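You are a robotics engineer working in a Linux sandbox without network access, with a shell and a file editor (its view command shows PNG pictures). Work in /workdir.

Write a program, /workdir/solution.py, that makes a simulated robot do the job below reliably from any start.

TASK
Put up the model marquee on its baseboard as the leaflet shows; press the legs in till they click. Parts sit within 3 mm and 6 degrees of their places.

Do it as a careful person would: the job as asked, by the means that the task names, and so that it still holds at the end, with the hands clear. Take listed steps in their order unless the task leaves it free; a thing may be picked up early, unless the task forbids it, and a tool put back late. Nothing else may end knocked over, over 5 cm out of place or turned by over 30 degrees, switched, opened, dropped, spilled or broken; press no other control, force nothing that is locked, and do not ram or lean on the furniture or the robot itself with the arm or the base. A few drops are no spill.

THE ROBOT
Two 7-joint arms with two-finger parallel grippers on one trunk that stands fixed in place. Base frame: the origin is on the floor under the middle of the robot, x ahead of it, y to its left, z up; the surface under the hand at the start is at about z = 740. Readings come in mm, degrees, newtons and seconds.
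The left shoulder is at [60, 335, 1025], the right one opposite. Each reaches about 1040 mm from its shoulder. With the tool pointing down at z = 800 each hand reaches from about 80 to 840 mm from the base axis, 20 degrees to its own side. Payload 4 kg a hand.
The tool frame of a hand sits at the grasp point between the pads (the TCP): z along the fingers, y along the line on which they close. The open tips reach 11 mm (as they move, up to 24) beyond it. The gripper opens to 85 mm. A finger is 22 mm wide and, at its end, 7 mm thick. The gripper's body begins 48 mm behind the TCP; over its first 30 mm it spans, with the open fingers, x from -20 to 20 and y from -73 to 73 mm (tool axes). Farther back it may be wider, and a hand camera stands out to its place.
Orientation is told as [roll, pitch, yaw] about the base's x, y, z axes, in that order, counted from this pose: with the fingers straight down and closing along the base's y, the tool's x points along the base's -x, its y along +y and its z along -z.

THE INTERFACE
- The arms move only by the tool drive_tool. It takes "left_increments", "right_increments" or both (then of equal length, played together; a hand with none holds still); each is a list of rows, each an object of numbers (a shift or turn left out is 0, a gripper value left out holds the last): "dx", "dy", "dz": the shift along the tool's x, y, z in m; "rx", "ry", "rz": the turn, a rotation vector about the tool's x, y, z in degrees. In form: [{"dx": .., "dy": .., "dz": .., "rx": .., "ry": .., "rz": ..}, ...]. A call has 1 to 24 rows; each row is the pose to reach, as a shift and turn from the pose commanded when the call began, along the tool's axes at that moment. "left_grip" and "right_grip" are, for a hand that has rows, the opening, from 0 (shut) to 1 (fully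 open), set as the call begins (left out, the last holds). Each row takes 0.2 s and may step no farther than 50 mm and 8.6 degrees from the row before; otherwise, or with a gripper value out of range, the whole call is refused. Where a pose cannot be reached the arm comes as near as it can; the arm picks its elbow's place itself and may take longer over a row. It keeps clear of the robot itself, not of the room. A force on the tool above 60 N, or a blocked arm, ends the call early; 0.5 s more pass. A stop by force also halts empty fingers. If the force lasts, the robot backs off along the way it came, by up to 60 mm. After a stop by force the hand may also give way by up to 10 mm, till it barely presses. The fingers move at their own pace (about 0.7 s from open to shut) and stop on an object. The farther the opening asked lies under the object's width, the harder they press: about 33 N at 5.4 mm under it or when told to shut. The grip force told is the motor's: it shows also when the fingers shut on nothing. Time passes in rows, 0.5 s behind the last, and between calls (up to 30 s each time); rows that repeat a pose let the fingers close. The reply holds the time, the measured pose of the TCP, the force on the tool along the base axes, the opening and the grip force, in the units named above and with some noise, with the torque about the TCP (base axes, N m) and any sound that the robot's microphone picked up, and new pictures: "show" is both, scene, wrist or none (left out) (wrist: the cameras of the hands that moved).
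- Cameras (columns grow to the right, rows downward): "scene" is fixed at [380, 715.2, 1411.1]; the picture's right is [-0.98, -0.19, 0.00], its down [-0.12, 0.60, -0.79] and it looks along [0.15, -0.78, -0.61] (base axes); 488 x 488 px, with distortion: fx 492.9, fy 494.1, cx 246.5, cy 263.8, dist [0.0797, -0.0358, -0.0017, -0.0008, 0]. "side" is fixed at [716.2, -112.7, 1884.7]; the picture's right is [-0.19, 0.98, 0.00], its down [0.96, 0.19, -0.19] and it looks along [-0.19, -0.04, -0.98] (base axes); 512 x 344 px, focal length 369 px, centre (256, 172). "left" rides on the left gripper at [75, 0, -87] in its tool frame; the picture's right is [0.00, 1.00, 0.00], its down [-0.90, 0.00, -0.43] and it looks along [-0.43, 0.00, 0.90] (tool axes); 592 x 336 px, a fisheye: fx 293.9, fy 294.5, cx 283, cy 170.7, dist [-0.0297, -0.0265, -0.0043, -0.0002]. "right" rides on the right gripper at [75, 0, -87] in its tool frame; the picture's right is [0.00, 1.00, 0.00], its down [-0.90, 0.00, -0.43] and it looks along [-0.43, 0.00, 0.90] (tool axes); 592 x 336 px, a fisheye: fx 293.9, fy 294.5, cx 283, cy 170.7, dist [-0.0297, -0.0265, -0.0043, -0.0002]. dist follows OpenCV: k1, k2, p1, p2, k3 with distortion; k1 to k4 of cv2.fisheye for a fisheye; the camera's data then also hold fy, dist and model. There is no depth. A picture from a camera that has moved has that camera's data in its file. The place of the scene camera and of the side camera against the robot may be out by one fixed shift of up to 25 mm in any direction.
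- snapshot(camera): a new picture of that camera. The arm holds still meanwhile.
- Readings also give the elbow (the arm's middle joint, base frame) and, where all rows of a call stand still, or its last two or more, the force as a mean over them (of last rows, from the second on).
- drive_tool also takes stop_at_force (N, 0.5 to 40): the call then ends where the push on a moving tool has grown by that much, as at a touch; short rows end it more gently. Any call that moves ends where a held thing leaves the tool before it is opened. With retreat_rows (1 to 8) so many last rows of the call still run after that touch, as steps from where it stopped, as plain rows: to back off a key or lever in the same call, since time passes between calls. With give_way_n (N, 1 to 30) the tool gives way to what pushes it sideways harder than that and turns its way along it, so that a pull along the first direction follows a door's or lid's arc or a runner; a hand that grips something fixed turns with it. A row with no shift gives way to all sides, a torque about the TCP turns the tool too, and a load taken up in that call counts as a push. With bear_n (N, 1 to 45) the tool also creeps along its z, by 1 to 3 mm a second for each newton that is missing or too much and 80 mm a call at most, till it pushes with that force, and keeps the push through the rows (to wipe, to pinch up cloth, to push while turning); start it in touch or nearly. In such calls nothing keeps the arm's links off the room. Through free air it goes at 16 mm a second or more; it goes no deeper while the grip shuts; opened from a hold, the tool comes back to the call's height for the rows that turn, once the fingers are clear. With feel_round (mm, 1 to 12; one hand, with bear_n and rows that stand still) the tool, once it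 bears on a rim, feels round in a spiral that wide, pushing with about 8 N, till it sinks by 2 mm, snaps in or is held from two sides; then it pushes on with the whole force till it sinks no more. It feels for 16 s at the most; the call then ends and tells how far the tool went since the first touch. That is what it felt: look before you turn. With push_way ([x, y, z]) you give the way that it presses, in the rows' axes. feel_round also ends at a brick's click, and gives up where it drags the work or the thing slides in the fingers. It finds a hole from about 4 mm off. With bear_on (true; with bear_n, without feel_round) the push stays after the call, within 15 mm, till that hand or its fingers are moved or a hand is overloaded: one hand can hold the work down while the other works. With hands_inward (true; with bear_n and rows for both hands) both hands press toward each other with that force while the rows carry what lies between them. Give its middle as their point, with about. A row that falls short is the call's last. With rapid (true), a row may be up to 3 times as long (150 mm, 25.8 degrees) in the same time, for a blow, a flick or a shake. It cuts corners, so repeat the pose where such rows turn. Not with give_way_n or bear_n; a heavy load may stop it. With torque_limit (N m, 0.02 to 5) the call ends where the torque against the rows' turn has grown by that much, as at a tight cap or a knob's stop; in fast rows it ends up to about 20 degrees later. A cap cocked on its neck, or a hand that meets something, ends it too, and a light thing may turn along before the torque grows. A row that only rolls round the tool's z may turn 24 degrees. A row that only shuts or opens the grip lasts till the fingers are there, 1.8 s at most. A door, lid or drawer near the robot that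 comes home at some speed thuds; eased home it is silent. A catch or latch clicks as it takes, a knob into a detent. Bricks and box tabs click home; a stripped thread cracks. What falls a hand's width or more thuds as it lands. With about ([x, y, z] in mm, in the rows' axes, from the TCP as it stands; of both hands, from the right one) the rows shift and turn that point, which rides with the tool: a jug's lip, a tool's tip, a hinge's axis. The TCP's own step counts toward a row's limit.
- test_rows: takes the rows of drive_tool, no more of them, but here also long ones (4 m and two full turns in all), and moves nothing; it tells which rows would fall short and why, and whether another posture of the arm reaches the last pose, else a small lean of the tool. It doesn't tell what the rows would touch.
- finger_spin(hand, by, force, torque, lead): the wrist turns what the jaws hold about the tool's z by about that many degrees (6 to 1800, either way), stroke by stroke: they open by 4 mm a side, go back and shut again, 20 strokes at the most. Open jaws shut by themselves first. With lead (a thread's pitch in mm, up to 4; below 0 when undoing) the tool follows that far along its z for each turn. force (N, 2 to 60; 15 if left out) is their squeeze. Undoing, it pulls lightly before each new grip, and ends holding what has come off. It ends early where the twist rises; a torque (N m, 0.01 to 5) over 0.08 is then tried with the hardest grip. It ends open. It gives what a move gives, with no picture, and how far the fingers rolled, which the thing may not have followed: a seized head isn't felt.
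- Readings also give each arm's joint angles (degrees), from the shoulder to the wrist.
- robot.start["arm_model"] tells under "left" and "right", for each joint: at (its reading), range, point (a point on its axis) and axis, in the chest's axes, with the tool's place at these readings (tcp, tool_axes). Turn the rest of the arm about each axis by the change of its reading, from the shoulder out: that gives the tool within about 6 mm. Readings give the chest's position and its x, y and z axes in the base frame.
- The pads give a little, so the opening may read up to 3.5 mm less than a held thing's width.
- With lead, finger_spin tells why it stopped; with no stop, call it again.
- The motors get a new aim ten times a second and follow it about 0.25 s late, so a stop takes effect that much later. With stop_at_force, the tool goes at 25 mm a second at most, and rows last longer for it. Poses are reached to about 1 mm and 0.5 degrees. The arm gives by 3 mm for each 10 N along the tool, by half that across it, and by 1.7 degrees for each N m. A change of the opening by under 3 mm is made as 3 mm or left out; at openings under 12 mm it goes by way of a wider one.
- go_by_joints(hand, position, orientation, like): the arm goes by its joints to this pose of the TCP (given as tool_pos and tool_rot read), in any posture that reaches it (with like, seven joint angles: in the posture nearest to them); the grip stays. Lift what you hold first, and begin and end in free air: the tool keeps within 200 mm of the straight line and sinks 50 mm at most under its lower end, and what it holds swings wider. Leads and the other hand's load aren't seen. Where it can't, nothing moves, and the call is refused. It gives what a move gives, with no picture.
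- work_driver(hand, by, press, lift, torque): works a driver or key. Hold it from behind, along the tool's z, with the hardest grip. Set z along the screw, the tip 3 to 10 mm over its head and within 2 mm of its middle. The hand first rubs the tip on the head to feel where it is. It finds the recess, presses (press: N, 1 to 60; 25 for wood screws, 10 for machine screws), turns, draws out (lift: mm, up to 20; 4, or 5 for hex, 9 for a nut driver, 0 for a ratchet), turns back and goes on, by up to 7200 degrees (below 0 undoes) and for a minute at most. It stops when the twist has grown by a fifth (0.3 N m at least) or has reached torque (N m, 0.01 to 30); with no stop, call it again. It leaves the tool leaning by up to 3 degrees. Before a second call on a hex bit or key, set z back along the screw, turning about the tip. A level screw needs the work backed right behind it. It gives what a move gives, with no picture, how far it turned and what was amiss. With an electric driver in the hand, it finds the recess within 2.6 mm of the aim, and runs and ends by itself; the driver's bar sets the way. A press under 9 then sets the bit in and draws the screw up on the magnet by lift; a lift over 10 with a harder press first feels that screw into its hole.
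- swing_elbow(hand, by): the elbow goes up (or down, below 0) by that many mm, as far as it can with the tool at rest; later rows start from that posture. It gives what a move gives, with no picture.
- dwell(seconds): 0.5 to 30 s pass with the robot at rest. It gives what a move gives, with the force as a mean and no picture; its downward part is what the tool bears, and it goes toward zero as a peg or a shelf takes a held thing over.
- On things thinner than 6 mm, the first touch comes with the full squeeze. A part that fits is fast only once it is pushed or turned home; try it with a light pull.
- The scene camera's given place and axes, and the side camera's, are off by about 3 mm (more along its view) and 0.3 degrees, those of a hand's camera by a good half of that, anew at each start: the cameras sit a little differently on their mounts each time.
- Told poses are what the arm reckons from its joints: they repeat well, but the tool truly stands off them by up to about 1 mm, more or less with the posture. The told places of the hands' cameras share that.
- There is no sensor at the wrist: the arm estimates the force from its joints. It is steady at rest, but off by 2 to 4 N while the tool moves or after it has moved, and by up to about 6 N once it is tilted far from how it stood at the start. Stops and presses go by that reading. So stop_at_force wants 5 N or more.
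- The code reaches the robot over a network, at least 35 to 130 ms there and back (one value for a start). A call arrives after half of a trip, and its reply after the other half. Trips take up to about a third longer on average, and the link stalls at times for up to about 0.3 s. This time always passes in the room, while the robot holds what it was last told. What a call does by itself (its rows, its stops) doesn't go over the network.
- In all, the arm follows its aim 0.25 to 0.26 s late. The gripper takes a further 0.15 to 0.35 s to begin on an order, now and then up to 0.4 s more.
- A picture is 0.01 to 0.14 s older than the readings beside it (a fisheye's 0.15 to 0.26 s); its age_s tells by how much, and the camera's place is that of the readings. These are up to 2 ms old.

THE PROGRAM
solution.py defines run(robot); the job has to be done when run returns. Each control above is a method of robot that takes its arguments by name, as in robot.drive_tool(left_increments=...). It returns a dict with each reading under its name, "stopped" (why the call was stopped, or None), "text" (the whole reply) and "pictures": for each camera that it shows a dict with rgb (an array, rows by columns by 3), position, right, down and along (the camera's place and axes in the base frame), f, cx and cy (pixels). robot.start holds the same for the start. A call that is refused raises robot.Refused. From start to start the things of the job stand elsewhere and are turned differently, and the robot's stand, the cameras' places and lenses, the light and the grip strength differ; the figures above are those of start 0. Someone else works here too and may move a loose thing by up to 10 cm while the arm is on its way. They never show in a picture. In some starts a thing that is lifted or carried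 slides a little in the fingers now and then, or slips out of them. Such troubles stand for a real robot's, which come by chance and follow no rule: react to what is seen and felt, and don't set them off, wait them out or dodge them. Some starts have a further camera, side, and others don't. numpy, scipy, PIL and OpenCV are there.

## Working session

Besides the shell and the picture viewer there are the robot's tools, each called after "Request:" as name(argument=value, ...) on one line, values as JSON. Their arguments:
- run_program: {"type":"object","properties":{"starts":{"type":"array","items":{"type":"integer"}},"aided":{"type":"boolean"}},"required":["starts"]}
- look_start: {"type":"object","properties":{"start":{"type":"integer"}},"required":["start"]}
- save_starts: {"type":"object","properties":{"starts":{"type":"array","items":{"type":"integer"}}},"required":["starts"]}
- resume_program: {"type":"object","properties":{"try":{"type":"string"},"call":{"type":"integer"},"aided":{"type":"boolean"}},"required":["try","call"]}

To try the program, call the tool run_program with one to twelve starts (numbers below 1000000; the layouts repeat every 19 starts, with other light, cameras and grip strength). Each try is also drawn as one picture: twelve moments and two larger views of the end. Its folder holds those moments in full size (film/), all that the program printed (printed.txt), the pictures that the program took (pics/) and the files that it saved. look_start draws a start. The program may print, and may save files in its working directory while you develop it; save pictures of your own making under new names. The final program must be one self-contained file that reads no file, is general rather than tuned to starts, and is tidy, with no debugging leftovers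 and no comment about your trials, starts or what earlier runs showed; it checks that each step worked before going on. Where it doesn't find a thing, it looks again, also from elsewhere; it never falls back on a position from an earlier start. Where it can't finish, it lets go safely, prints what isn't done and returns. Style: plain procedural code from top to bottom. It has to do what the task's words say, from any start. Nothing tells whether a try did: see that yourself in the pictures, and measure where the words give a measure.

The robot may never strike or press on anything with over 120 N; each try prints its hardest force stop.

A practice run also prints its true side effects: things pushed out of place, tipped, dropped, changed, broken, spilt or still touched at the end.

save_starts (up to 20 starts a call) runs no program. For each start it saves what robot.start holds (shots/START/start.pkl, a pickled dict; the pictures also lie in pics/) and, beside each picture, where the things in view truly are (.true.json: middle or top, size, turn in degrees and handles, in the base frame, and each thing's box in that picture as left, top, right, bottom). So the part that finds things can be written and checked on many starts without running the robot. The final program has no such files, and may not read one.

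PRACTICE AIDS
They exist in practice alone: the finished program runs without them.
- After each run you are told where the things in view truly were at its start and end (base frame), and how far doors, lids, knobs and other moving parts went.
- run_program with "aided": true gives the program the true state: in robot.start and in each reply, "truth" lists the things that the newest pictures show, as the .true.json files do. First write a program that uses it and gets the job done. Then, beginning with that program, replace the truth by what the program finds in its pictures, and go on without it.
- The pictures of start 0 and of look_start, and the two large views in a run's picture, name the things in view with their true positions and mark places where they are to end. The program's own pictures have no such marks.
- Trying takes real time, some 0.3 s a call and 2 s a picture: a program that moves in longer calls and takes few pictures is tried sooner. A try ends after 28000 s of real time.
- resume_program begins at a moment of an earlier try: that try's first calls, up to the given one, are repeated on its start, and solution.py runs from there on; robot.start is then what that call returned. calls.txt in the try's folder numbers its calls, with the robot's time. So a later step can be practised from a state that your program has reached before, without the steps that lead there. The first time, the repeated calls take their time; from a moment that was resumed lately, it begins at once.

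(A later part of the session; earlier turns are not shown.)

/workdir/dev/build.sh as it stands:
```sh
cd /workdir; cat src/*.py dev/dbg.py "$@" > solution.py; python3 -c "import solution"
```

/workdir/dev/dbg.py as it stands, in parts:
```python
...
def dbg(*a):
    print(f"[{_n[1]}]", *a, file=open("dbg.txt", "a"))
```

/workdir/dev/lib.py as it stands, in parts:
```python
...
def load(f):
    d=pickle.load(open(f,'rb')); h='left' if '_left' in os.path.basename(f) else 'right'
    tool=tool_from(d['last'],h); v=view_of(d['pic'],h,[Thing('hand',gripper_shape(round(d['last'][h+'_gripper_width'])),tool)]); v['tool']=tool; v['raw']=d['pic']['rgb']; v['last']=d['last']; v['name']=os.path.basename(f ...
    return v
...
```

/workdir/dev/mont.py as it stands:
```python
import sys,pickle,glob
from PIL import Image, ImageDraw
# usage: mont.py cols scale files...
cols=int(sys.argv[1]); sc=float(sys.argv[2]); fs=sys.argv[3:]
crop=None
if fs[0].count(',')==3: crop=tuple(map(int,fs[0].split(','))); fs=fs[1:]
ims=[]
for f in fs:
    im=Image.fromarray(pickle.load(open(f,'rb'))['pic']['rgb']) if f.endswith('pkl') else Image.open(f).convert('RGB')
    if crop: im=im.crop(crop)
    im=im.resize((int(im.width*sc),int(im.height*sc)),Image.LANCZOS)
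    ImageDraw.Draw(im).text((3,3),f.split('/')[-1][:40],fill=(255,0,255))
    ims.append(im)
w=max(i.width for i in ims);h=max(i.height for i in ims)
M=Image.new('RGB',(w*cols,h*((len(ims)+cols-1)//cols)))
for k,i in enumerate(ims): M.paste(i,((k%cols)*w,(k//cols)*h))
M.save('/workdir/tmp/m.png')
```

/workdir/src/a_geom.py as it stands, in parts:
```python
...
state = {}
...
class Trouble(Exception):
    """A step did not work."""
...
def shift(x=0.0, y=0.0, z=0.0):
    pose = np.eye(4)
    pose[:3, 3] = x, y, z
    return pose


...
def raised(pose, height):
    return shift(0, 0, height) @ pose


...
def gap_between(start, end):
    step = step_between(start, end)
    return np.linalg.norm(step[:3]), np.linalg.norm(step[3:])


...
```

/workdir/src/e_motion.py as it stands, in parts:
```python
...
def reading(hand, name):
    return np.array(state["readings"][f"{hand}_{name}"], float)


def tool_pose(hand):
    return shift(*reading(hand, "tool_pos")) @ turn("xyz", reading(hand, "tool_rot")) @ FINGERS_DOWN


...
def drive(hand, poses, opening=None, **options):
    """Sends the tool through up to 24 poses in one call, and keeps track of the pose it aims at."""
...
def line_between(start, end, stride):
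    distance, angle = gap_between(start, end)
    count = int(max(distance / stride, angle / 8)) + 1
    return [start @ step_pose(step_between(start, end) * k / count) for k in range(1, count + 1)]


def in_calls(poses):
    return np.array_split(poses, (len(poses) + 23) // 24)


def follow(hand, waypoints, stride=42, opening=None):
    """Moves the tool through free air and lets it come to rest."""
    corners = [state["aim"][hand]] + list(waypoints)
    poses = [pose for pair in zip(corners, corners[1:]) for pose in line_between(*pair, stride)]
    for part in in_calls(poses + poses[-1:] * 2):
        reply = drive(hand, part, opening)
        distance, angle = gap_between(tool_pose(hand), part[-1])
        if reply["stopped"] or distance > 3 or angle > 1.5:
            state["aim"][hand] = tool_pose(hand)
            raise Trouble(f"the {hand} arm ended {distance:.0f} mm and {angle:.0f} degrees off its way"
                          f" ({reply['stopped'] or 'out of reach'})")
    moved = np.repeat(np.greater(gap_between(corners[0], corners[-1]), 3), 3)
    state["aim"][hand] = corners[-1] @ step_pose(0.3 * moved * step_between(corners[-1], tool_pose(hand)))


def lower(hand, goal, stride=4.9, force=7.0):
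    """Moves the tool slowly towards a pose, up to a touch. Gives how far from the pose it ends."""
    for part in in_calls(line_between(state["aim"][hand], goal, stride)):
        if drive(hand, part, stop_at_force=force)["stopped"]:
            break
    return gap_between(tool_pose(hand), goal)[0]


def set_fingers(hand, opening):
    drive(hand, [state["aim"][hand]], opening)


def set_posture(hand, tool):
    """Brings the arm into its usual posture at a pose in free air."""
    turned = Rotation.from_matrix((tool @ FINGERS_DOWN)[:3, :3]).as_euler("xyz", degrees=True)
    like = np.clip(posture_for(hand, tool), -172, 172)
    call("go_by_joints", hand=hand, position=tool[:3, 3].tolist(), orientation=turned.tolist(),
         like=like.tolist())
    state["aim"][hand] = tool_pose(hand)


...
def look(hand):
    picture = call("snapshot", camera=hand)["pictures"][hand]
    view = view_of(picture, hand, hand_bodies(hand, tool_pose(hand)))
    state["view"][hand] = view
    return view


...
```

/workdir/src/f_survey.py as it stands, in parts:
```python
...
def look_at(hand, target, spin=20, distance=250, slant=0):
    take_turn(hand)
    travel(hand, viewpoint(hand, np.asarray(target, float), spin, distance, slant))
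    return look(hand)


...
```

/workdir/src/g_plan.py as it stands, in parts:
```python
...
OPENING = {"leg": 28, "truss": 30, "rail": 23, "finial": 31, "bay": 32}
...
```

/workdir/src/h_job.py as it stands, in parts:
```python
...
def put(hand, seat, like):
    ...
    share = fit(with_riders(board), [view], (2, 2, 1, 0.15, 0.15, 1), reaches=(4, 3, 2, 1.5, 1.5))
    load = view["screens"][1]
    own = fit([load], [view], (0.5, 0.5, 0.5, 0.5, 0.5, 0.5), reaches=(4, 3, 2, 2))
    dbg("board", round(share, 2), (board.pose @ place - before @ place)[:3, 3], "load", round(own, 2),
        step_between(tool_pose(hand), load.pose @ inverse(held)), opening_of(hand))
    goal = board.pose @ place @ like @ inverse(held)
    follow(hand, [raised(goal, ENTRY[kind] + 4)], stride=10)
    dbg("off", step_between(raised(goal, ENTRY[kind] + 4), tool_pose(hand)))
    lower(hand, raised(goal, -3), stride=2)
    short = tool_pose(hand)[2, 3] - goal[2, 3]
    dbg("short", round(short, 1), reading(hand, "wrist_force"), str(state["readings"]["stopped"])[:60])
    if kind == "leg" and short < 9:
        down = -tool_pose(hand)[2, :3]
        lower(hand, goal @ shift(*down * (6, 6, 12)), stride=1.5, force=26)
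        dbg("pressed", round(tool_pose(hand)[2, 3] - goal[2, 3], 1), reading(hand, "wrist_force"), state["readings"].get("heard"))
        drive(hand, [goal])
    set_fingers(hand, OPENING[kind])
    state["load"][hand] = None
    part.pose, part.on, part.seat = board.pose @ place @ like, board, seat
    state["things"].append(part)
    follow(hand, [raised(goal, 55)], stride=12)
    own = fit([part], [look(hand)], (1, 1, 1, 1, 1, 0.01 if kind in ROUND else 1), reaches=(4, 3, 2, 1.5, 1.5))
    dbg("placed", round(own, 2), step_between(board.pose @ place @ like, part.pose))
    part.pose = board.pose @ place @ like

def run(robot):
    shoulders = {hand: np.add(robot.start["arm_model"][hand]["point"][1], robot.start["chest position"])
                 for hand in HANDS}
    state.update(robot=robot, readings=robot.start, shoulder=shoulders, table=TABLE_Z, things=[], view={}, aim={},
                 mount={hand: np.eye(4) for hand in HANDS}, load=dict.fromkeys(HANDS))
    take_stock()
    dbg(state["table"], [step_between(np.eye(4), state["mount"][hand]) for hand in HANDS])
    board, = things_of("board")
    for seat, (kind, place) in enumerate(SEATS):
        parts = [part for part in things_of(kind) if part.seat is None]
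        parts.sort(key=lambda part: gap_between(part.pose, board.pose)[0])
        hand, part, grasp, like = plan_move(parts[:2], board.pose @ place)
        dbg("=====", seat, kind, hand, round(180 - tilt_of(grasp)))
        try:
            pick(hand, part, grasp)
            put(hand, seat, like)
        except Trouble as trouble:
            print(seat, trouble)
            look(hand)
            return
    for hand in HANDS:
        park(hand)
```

View /workdir/runs/007_start7/film.png

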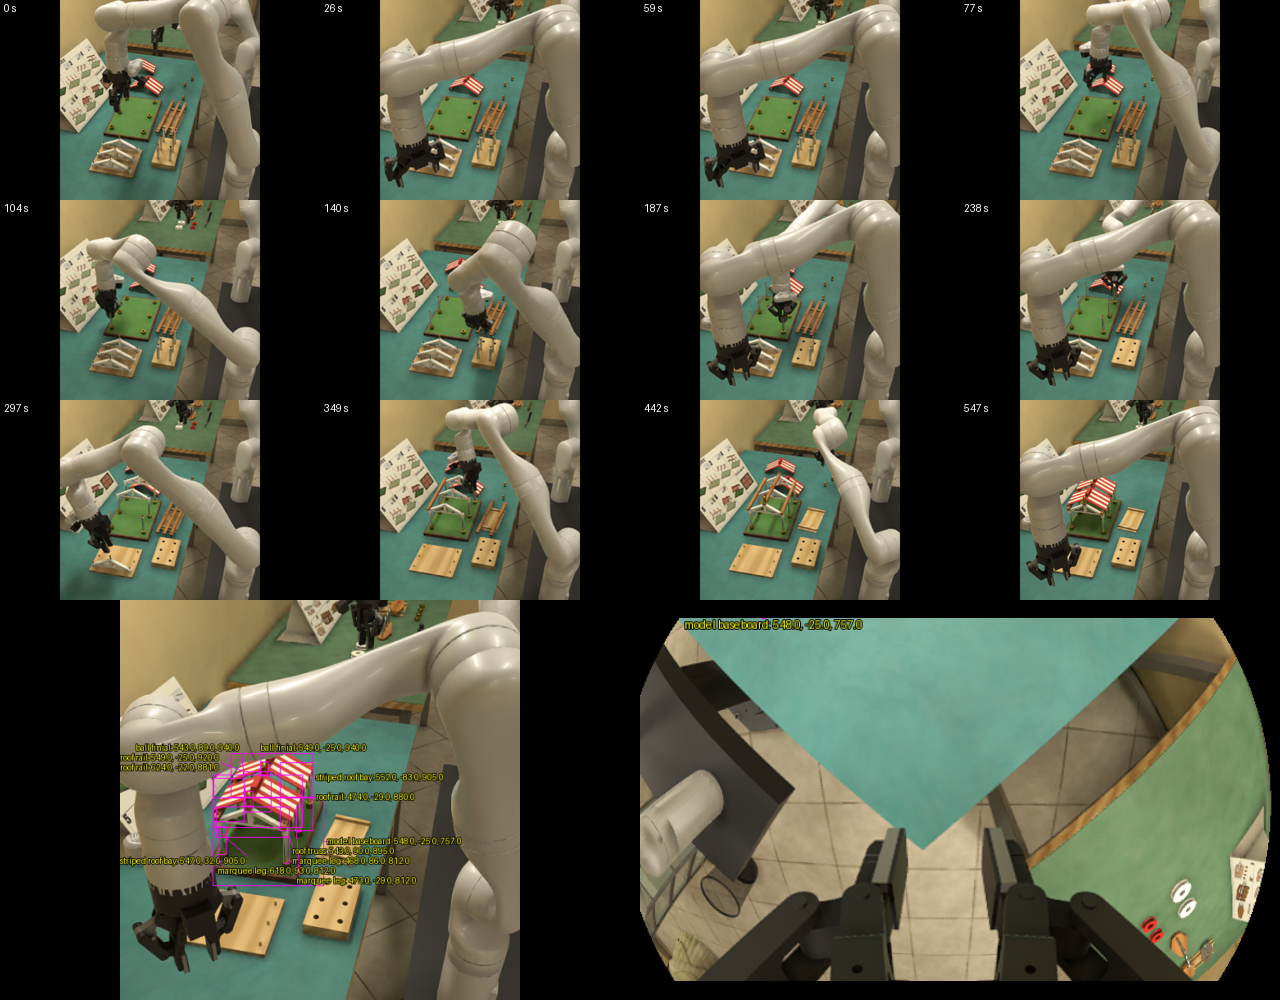

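```bash
cd /workdir; grep -E "=====|short|pressed|placed" runs/007_start7/dbg.txt | cut -c1-75 | paste -sd' ' | sed 's/\[[0-9]*\] =====/\n/g; s/stopped in row//g; s/hand): the f[a-z ]*//g'; echo; tail -6 runs/007_start2/log.txt; tail -3 runs/007_start5/log.txt; grep -E "^(7[4-9]|4[5-9]) " runs/007_start5/log.txt | cut -c1-170;  python3 dev/mont.py 2 1.2 $(ls runs/007_start2/s0*.pkl | tail -2); python3 - <<'E'
import pickle,glob
for f in sorted(glob.glob('/workdir/runs/007_start2/s0*.pkl'))[-2:]:
    d=pickle.load(open(f,'rb')); print([ {k:v for k,v in t.items() if k not in('box','size','name')} for t in d['truth'] if 'leg' in t['name']])
E
```

```text
 0 leg left 0 [46] short 1.1 [-0.4 -2.2  1.5]  12 (left [47] pressed -0.2 [-5.1  0.7 18.9] snap [51] placed 0.37 [ 0.02 -0.19 -0.07 -0.12  0.1  -0.  ] 
 1 leg left 10 [61] short 1.7 [ 1.5 -0.6  1.8]  12 (left [62] pressed 0.5 [-3.1  1.9 17.3] snap [66] placed 0.4 [-0.12 -0.02 -0.09  0.13  0.11  0.  ] 
 2 leg left 20 [76] short 13.8 [-0.5 -1.4  1.6]  7 (left [79] placed 0.47 [-0.4  -0.17 -0.05  0.1   0.1  -0.  ] 
 3 leg right 0 [92] short 0.5 [-0.1  2.   3.5]  12 (right [93] pressed -0.9 [-2.7 -3.1 20.5] snap [97] placed 0.47 [-0.09  0.12 -0.21 -0.16  0.07  0.  ] 
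 4 leg right 0 [107] short 1.6 [-1.2  1.6  2.5]  12 (right [108] pressed 0.7 [-5.  -3.2 25.8] snap [112] placed 0.52 [ 0.05  0.06 -0.05  0.06  0.15  0.  ] 
 5 leg right 0 [122] short 0.5 [0.6 1.4 7.2] None [123] pressed -0.9 [-3.2 -0.7 25.2] snap [127] placed 0.44 [-0.48  0.26  0.26  0.12  0.1   0.  ] 
 6 truss right 20 [137] short 0.9 [-0.4  1.5  3.2]  10 (right [140] placed 0.57 [-0.29 -0.07  0.6  -0.17  0.87 -0.14] 
 7 truss right 30 [150] short 0.1 [-0.2  2.1  2.5]  10 (right [153] placed 0.56 [-0.11 -0.22  0.23  0.25  0.41 -0.2 ] 
 8 truss left 20 [166] short 1.6 [ 2.4 -1.9  3.2]  10 (left [169] placed 0.55 [-0.26  0.25  0.27 -0.02 -0.26 -0.11] 
 9 rail left 10 [180] short 1.9 [-0.1  0.   3.1]  15 (left [183] placed 0.57 [ 0.27 -0.72  0.04  0.09  0.27  0.07] 
 10 rail left 10 [194] short -1.0 [-0.1 -1.1  3.6] None [197] placed 0.64 [ 0.6   0.51 -0.65 -0.06 -0.15 -0.41] 
 11 rail left 10 [208] short 1.1 [-0.1  0.5  1.1]  15 (left [211] placed 0.61 [ 0.68 -1.    0.52  0.2   0.34 -0.11] 
 12 finial left 10 [225] short 15.0 [ 1.1 -1.2  0.9]  4 (left [228] placed 0.54 [ 0.69 -0.18 -0.05 -0.26  0.37 -0.  ] 
 13 finial left 20 [239] short 1.7 [ 1.  -1.6  2. ]  10 (left [242] placed 0.32 [-0.06  0.25 -0.22 -0.03  0.29  0.  ] 
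 14 finial right 10 [253] short 1.8 [-0.4  1.7  2.2]  10 (right [256] placed 0.23 [ 0.02 -0.66 -0.19  0.01 -0.22 -0.  ] 
 15 bay right 0 [266] short 0.1 [-1.5  0.5  7.7] None [269] placed 0.65 [ 0.54  1.08 -0.7   0.28 -0.24  0.27] 
 16 bay right 0 [279] short 0.9 [-0.2  0.9  1.6]  21 (right [282] placed 0.66 [ 0.03 -0.04  0.22  0.09 -0.22 -0.25]

50 t=107.0 follow<put l n=7 [605.6, 69.7, 904.8] [-0.1, 0.2, 70.6] F=[0.8, 0.2, -1.5] w=28.5 J=[  8  53 -42  61  33  77  65] 
52 t=112.2 follow<travel l n=13 [306.8, 131.5, 895.5] [-0.2, 10.0, 67.5] F=[1.0, -0.4, -0.6] w=28.5 J=[-18  25 -61 124  18  42  59] 
54 t=115.4 lower<pick l n=12 [306.8, 130.2, 840.2] [-0.1, 10.0, 67.4] F=[1.9, -0.2, 0.8] w=28.5 J=[ -8  30 -50 128  27  31  52] 
56 t=116.6 set_fingers<pick l n=1 [306.7, 130.1, 840.2] [0.4, 10.0, 67.5] F=[0.9, -1.0, 1.2] w=9.6 J=[ -8  31 -50 128  26  32  53] 
57 t=118.3 follow<pick l n=6 [306.5, 129.8, 880.3] [0.2, 10.0, 67.5] F=[1.3, -0.7, -2.4] w=9.6 J=[-15  26 -58 125  20  39  57] 
58 t=121.1 follow<travel l n=13 [596.4, -42.8, 892.0] [0.4, 10.1, 85.3] F=[-0.2, 1.0, -0.9] w=0.0 J=[ 15  57 -40  54  26  72  49] ['stopped in row 12 (left hand): the held thing left the tool; the commanded pose is now the measured one']
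185 t=365.5 follow<travel l n=17 [479.4, 339.2, 1079.6] [-0.2, -0.2, 45.2] F=[2.7, 0.5, 0.8] w=22.8 J=[-26  18 -35  82  10  83 126] 
186 t=367.2 take_turn<pick l n=0 [479.6, 340.2, 1079.6] [0.1, -0.2, 44.8] F=[1.1, 1.2, -0.6] w=22.8 J=[-40  24 -59  82  21  86 117] 
187 t=371.1 follow<travel l n=16 [359.0, -30.7, 892.7] [0.2, 0.3, 81.5] F=[3.1, -0.2, -1.8] w=22.8 J=[ 24  37 -41  94  27  59  24] 
45 t=106.4 lower<put l n=12 [636.1, 117.4, 854.5] [-0.2, 0.0, 88.6] F=[-0.2, 1.3, 4.5] w=10.0 J=[  4  56 -37  62  32  71  52] 
46 t=108.1 lower<put l n=6 [636.6, 116.9, 852.8] [-0.2, 0.1, 88.5] F=[-3.5, 2.4, 16.0] w=10.0 J=[  4  56 -37  62  32  71  52] ['heard: snap']
47 t=109.0 put<run l n=1 [636.0, 117.5, 852.7] [-0.1, 0.1, 88.6] F=[0.4, 1.0, -1.6] w=10.0 J=[  4  56 -37  62  32  71  52] 
48 t=110.2 set_fingers<put l n=1 [636.3, 117.5, 854.0] [-0.2, 0.1, 88.6] F=[0.9, 0.4, -0.4] w=27.5 J=[  4  56 -37  62  32  71  52] 
49 t=112.2 follow<put l n=7 [636.2, 117.3, 908.8] [-0.1, 0.1, 88.5] F=[3.0, 0.3, -0.7] w=27.5 J=[  5  53 -38  58  30  78  54] 
74 t=156.8 follow<put l n=5 [630.6, -109.5, 877.0] [-0.1, 19.7, 103.9] F=[-0.7, 0.4, 0.8] w=10.0 J=[ 20  59 -33  53  18  58  34] 
75 t=159.8 lower<put l n=12 [630.1, -109.4, 856.7] [0.0, 19.8, 103.9] F=[-0.1, 1.6, 5.3] w=10.0 J=[ 19  60 -33  54  18  56  34] 
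76 t=161.6 lower<put l n=6 [631.1, -111.8, 856.6] [-0.1, 19.9, 103.9] F=[-2.6, 3.7, 14.5] w=10.0 J=[ 20  60 -33  54  18  56  34] 
77 t=162.3 put<run l n=1 [629.9, -110.6, 856.7] [-0.1, 20.2, 103.9] F=[1.8, -1.5, 1.5] w=10.0 J=[ 19  60 -33  55  18  55  34] 
78 t=163.5 set_fingers<put l n=1 [630.4, -109.5, 856.6] [-0.3, 19.7, 103.8] F=[1.3, 0.9, 1.3] w=27.5 J=[ 20  60 -33  55  18  56  34] 
79 t=165.5 follow<put l n=7 [630.5, -109.7, 911.5] [-0.3, 19.7, 103.8] F=[2.3, -0.6, 0.5] w=27.5 J=[ 20  57 -35  50  19  63  34] 
[{'centre': [313.0, 241.0, 800.0], 'yaw': -67.0, 'tilt': 0, 'foot_top_z': [746.0, 854.0]}, {'centre': [332.0, 195.0, 800.0], 'yaw': -67.0, 'tilt': 0, 'foot_top_z': [746.0, 854.0]}, {'centre': [605.0, 69.0, 812.0], 'yaw': -48.0, 'tilt': 0, 'foot_top_z': [758.0, 866.0]}, {'centre': [267.0, 221.0, 800.0], 'yaw': -67.0, 'tilt': 0, 'foot_top_z': [746.0, 854.0]}]
[{'centre': [313.0, 241.0, 800.0], 'yaw': -67.0, 'tilt': 0, 'foot_top_z': [746.0, 854.0]}, {'centre': [332.0, 195.0, 800.0], 'yaw': -67.0, 'tilt': 0, 'foot_top_z': [746.0, 854.0]}, {'centre': [605.0, 69.0, 812.0], 'yaw': -48.0, 'tilt': 0, 'foot_top_z': [758.0, 866.0]}, {'centre': [267.0, 221.0, 800.0], 'yaw': -67.0, 'tilt': 0, 'foot_top_z': [746.0, 854.0]}]
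```

View /workdir/tmp/m.png

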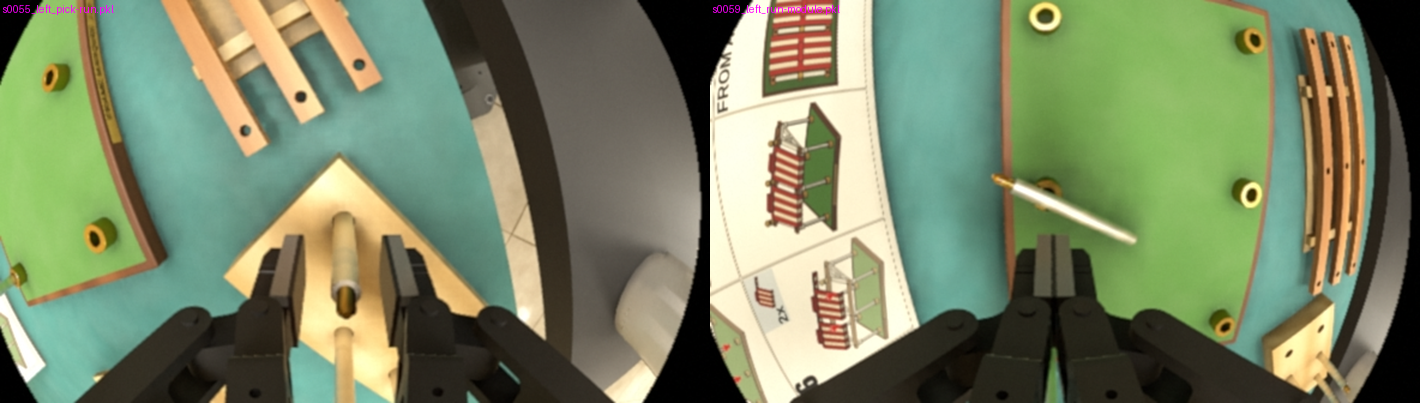

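```bash
cd /workdir; python3 - <<'E'
p='src/e_motion.py'; s=open(p).read()
a=s.index('def follow('); b=s.index('def lower')
s=s[:a]+'''def follow(hand, waypoints, stride=42, opening=None):
    """Moves the tool through free air and lets it come to rest at the last waypoint."""
    corners, goal = [state["aim"][hand]] + list(waypoints), waypoints[-1]
    poses = [pose for pair in zip(corners, corners[1:]) for pose in line_between(*pair, stride)]
    for part in in_calls(poses + [goal] * 2):
        reply = drive(hand, part, opening)
        if reply["stopped"]:
            raise Trouble(f"a move was {reply['stopped']}")
        distance, angle = gap_between(tool_pose(hand), part[-1])
        if distance > 5 or angle > 1.5:
            state["aim"][hand] = tool_pose(hand)
            raise Trouble(f"the {hand} arm fell {distance:.0f} mm and {angle:.0f} degrees short")
    error = (tool_pose(hand) - goal)[:3, 3]
    if np.linalg.norm(error) > 1.5:
        state["aim"][hand] = shift(*0.8 * error) @ goal
        drive(hand, [goal] * 3)
    else:
        state["aim"][hand] = shift(*0.25 * error) @ goal


'''+s[b:]
s=s.replace('''         like=like.tolist())
    state["aim"][hand] = tool_pose(hand)
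''','''         like=like.tolist())
    state["aim"][hand] = tool if max(gap_between(tool_pose(hand), tool)) < 2 else tool_pose(hand)
''')
open(p,'w').write(s)

p='src/h_job.py'; s=open(p).read()
a=s.index('    lower(hand, raised(goal, -3), stride=2)'); b=s.index('    set_fingers(hand, OPENING[kind])')
s=s[:a]+'''    for force in (7, 10):
        lower(hand, raised(goal, -2), stride=2, force=force)
        short = tool_pose(hand)[2, 3] - goal[2, 3]
        dbg("short", round(short, 1), reading(hand, "wrist_force"), str(state["readings"]["stopped"])[:17])
        if short < 4:
            break
    if kind == "leg" and short < 4:
        for depth in (16, 24, 32):
            reply = drive(hand, line_between(state["aim"][hand], raised(goal, -depth), 2), stop_at_force=30)
            dbg("pressed", depth, round(tool_pose(hand)[2, 3] - goal[2, 3], 1), reading(hand, "wrist_force"), reply.get("heard"))
            if "snap" in reply["text"]:
                break
        drive(hand, line_between(state["aim"][hand], goal, 8))
'''+s[b:]
s=s.replace('''            print(seat, trouble)
            look(hand)
''','''            print(seat, trouble)
            look(hand)
            where = np.r_[tool_pose(hand)[:2, 3], 760]
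            state["load"][hand] = None
            follow(hand, [raised(state["aim"][hand], 60)], opening=85)
            look_at(hand, where, 20, 220)
            look_at(hand, where, 140, 220, 20)
''')
open(p,'w').write(s)
E
bash dev/build.sh
```

```text
(no output)
```

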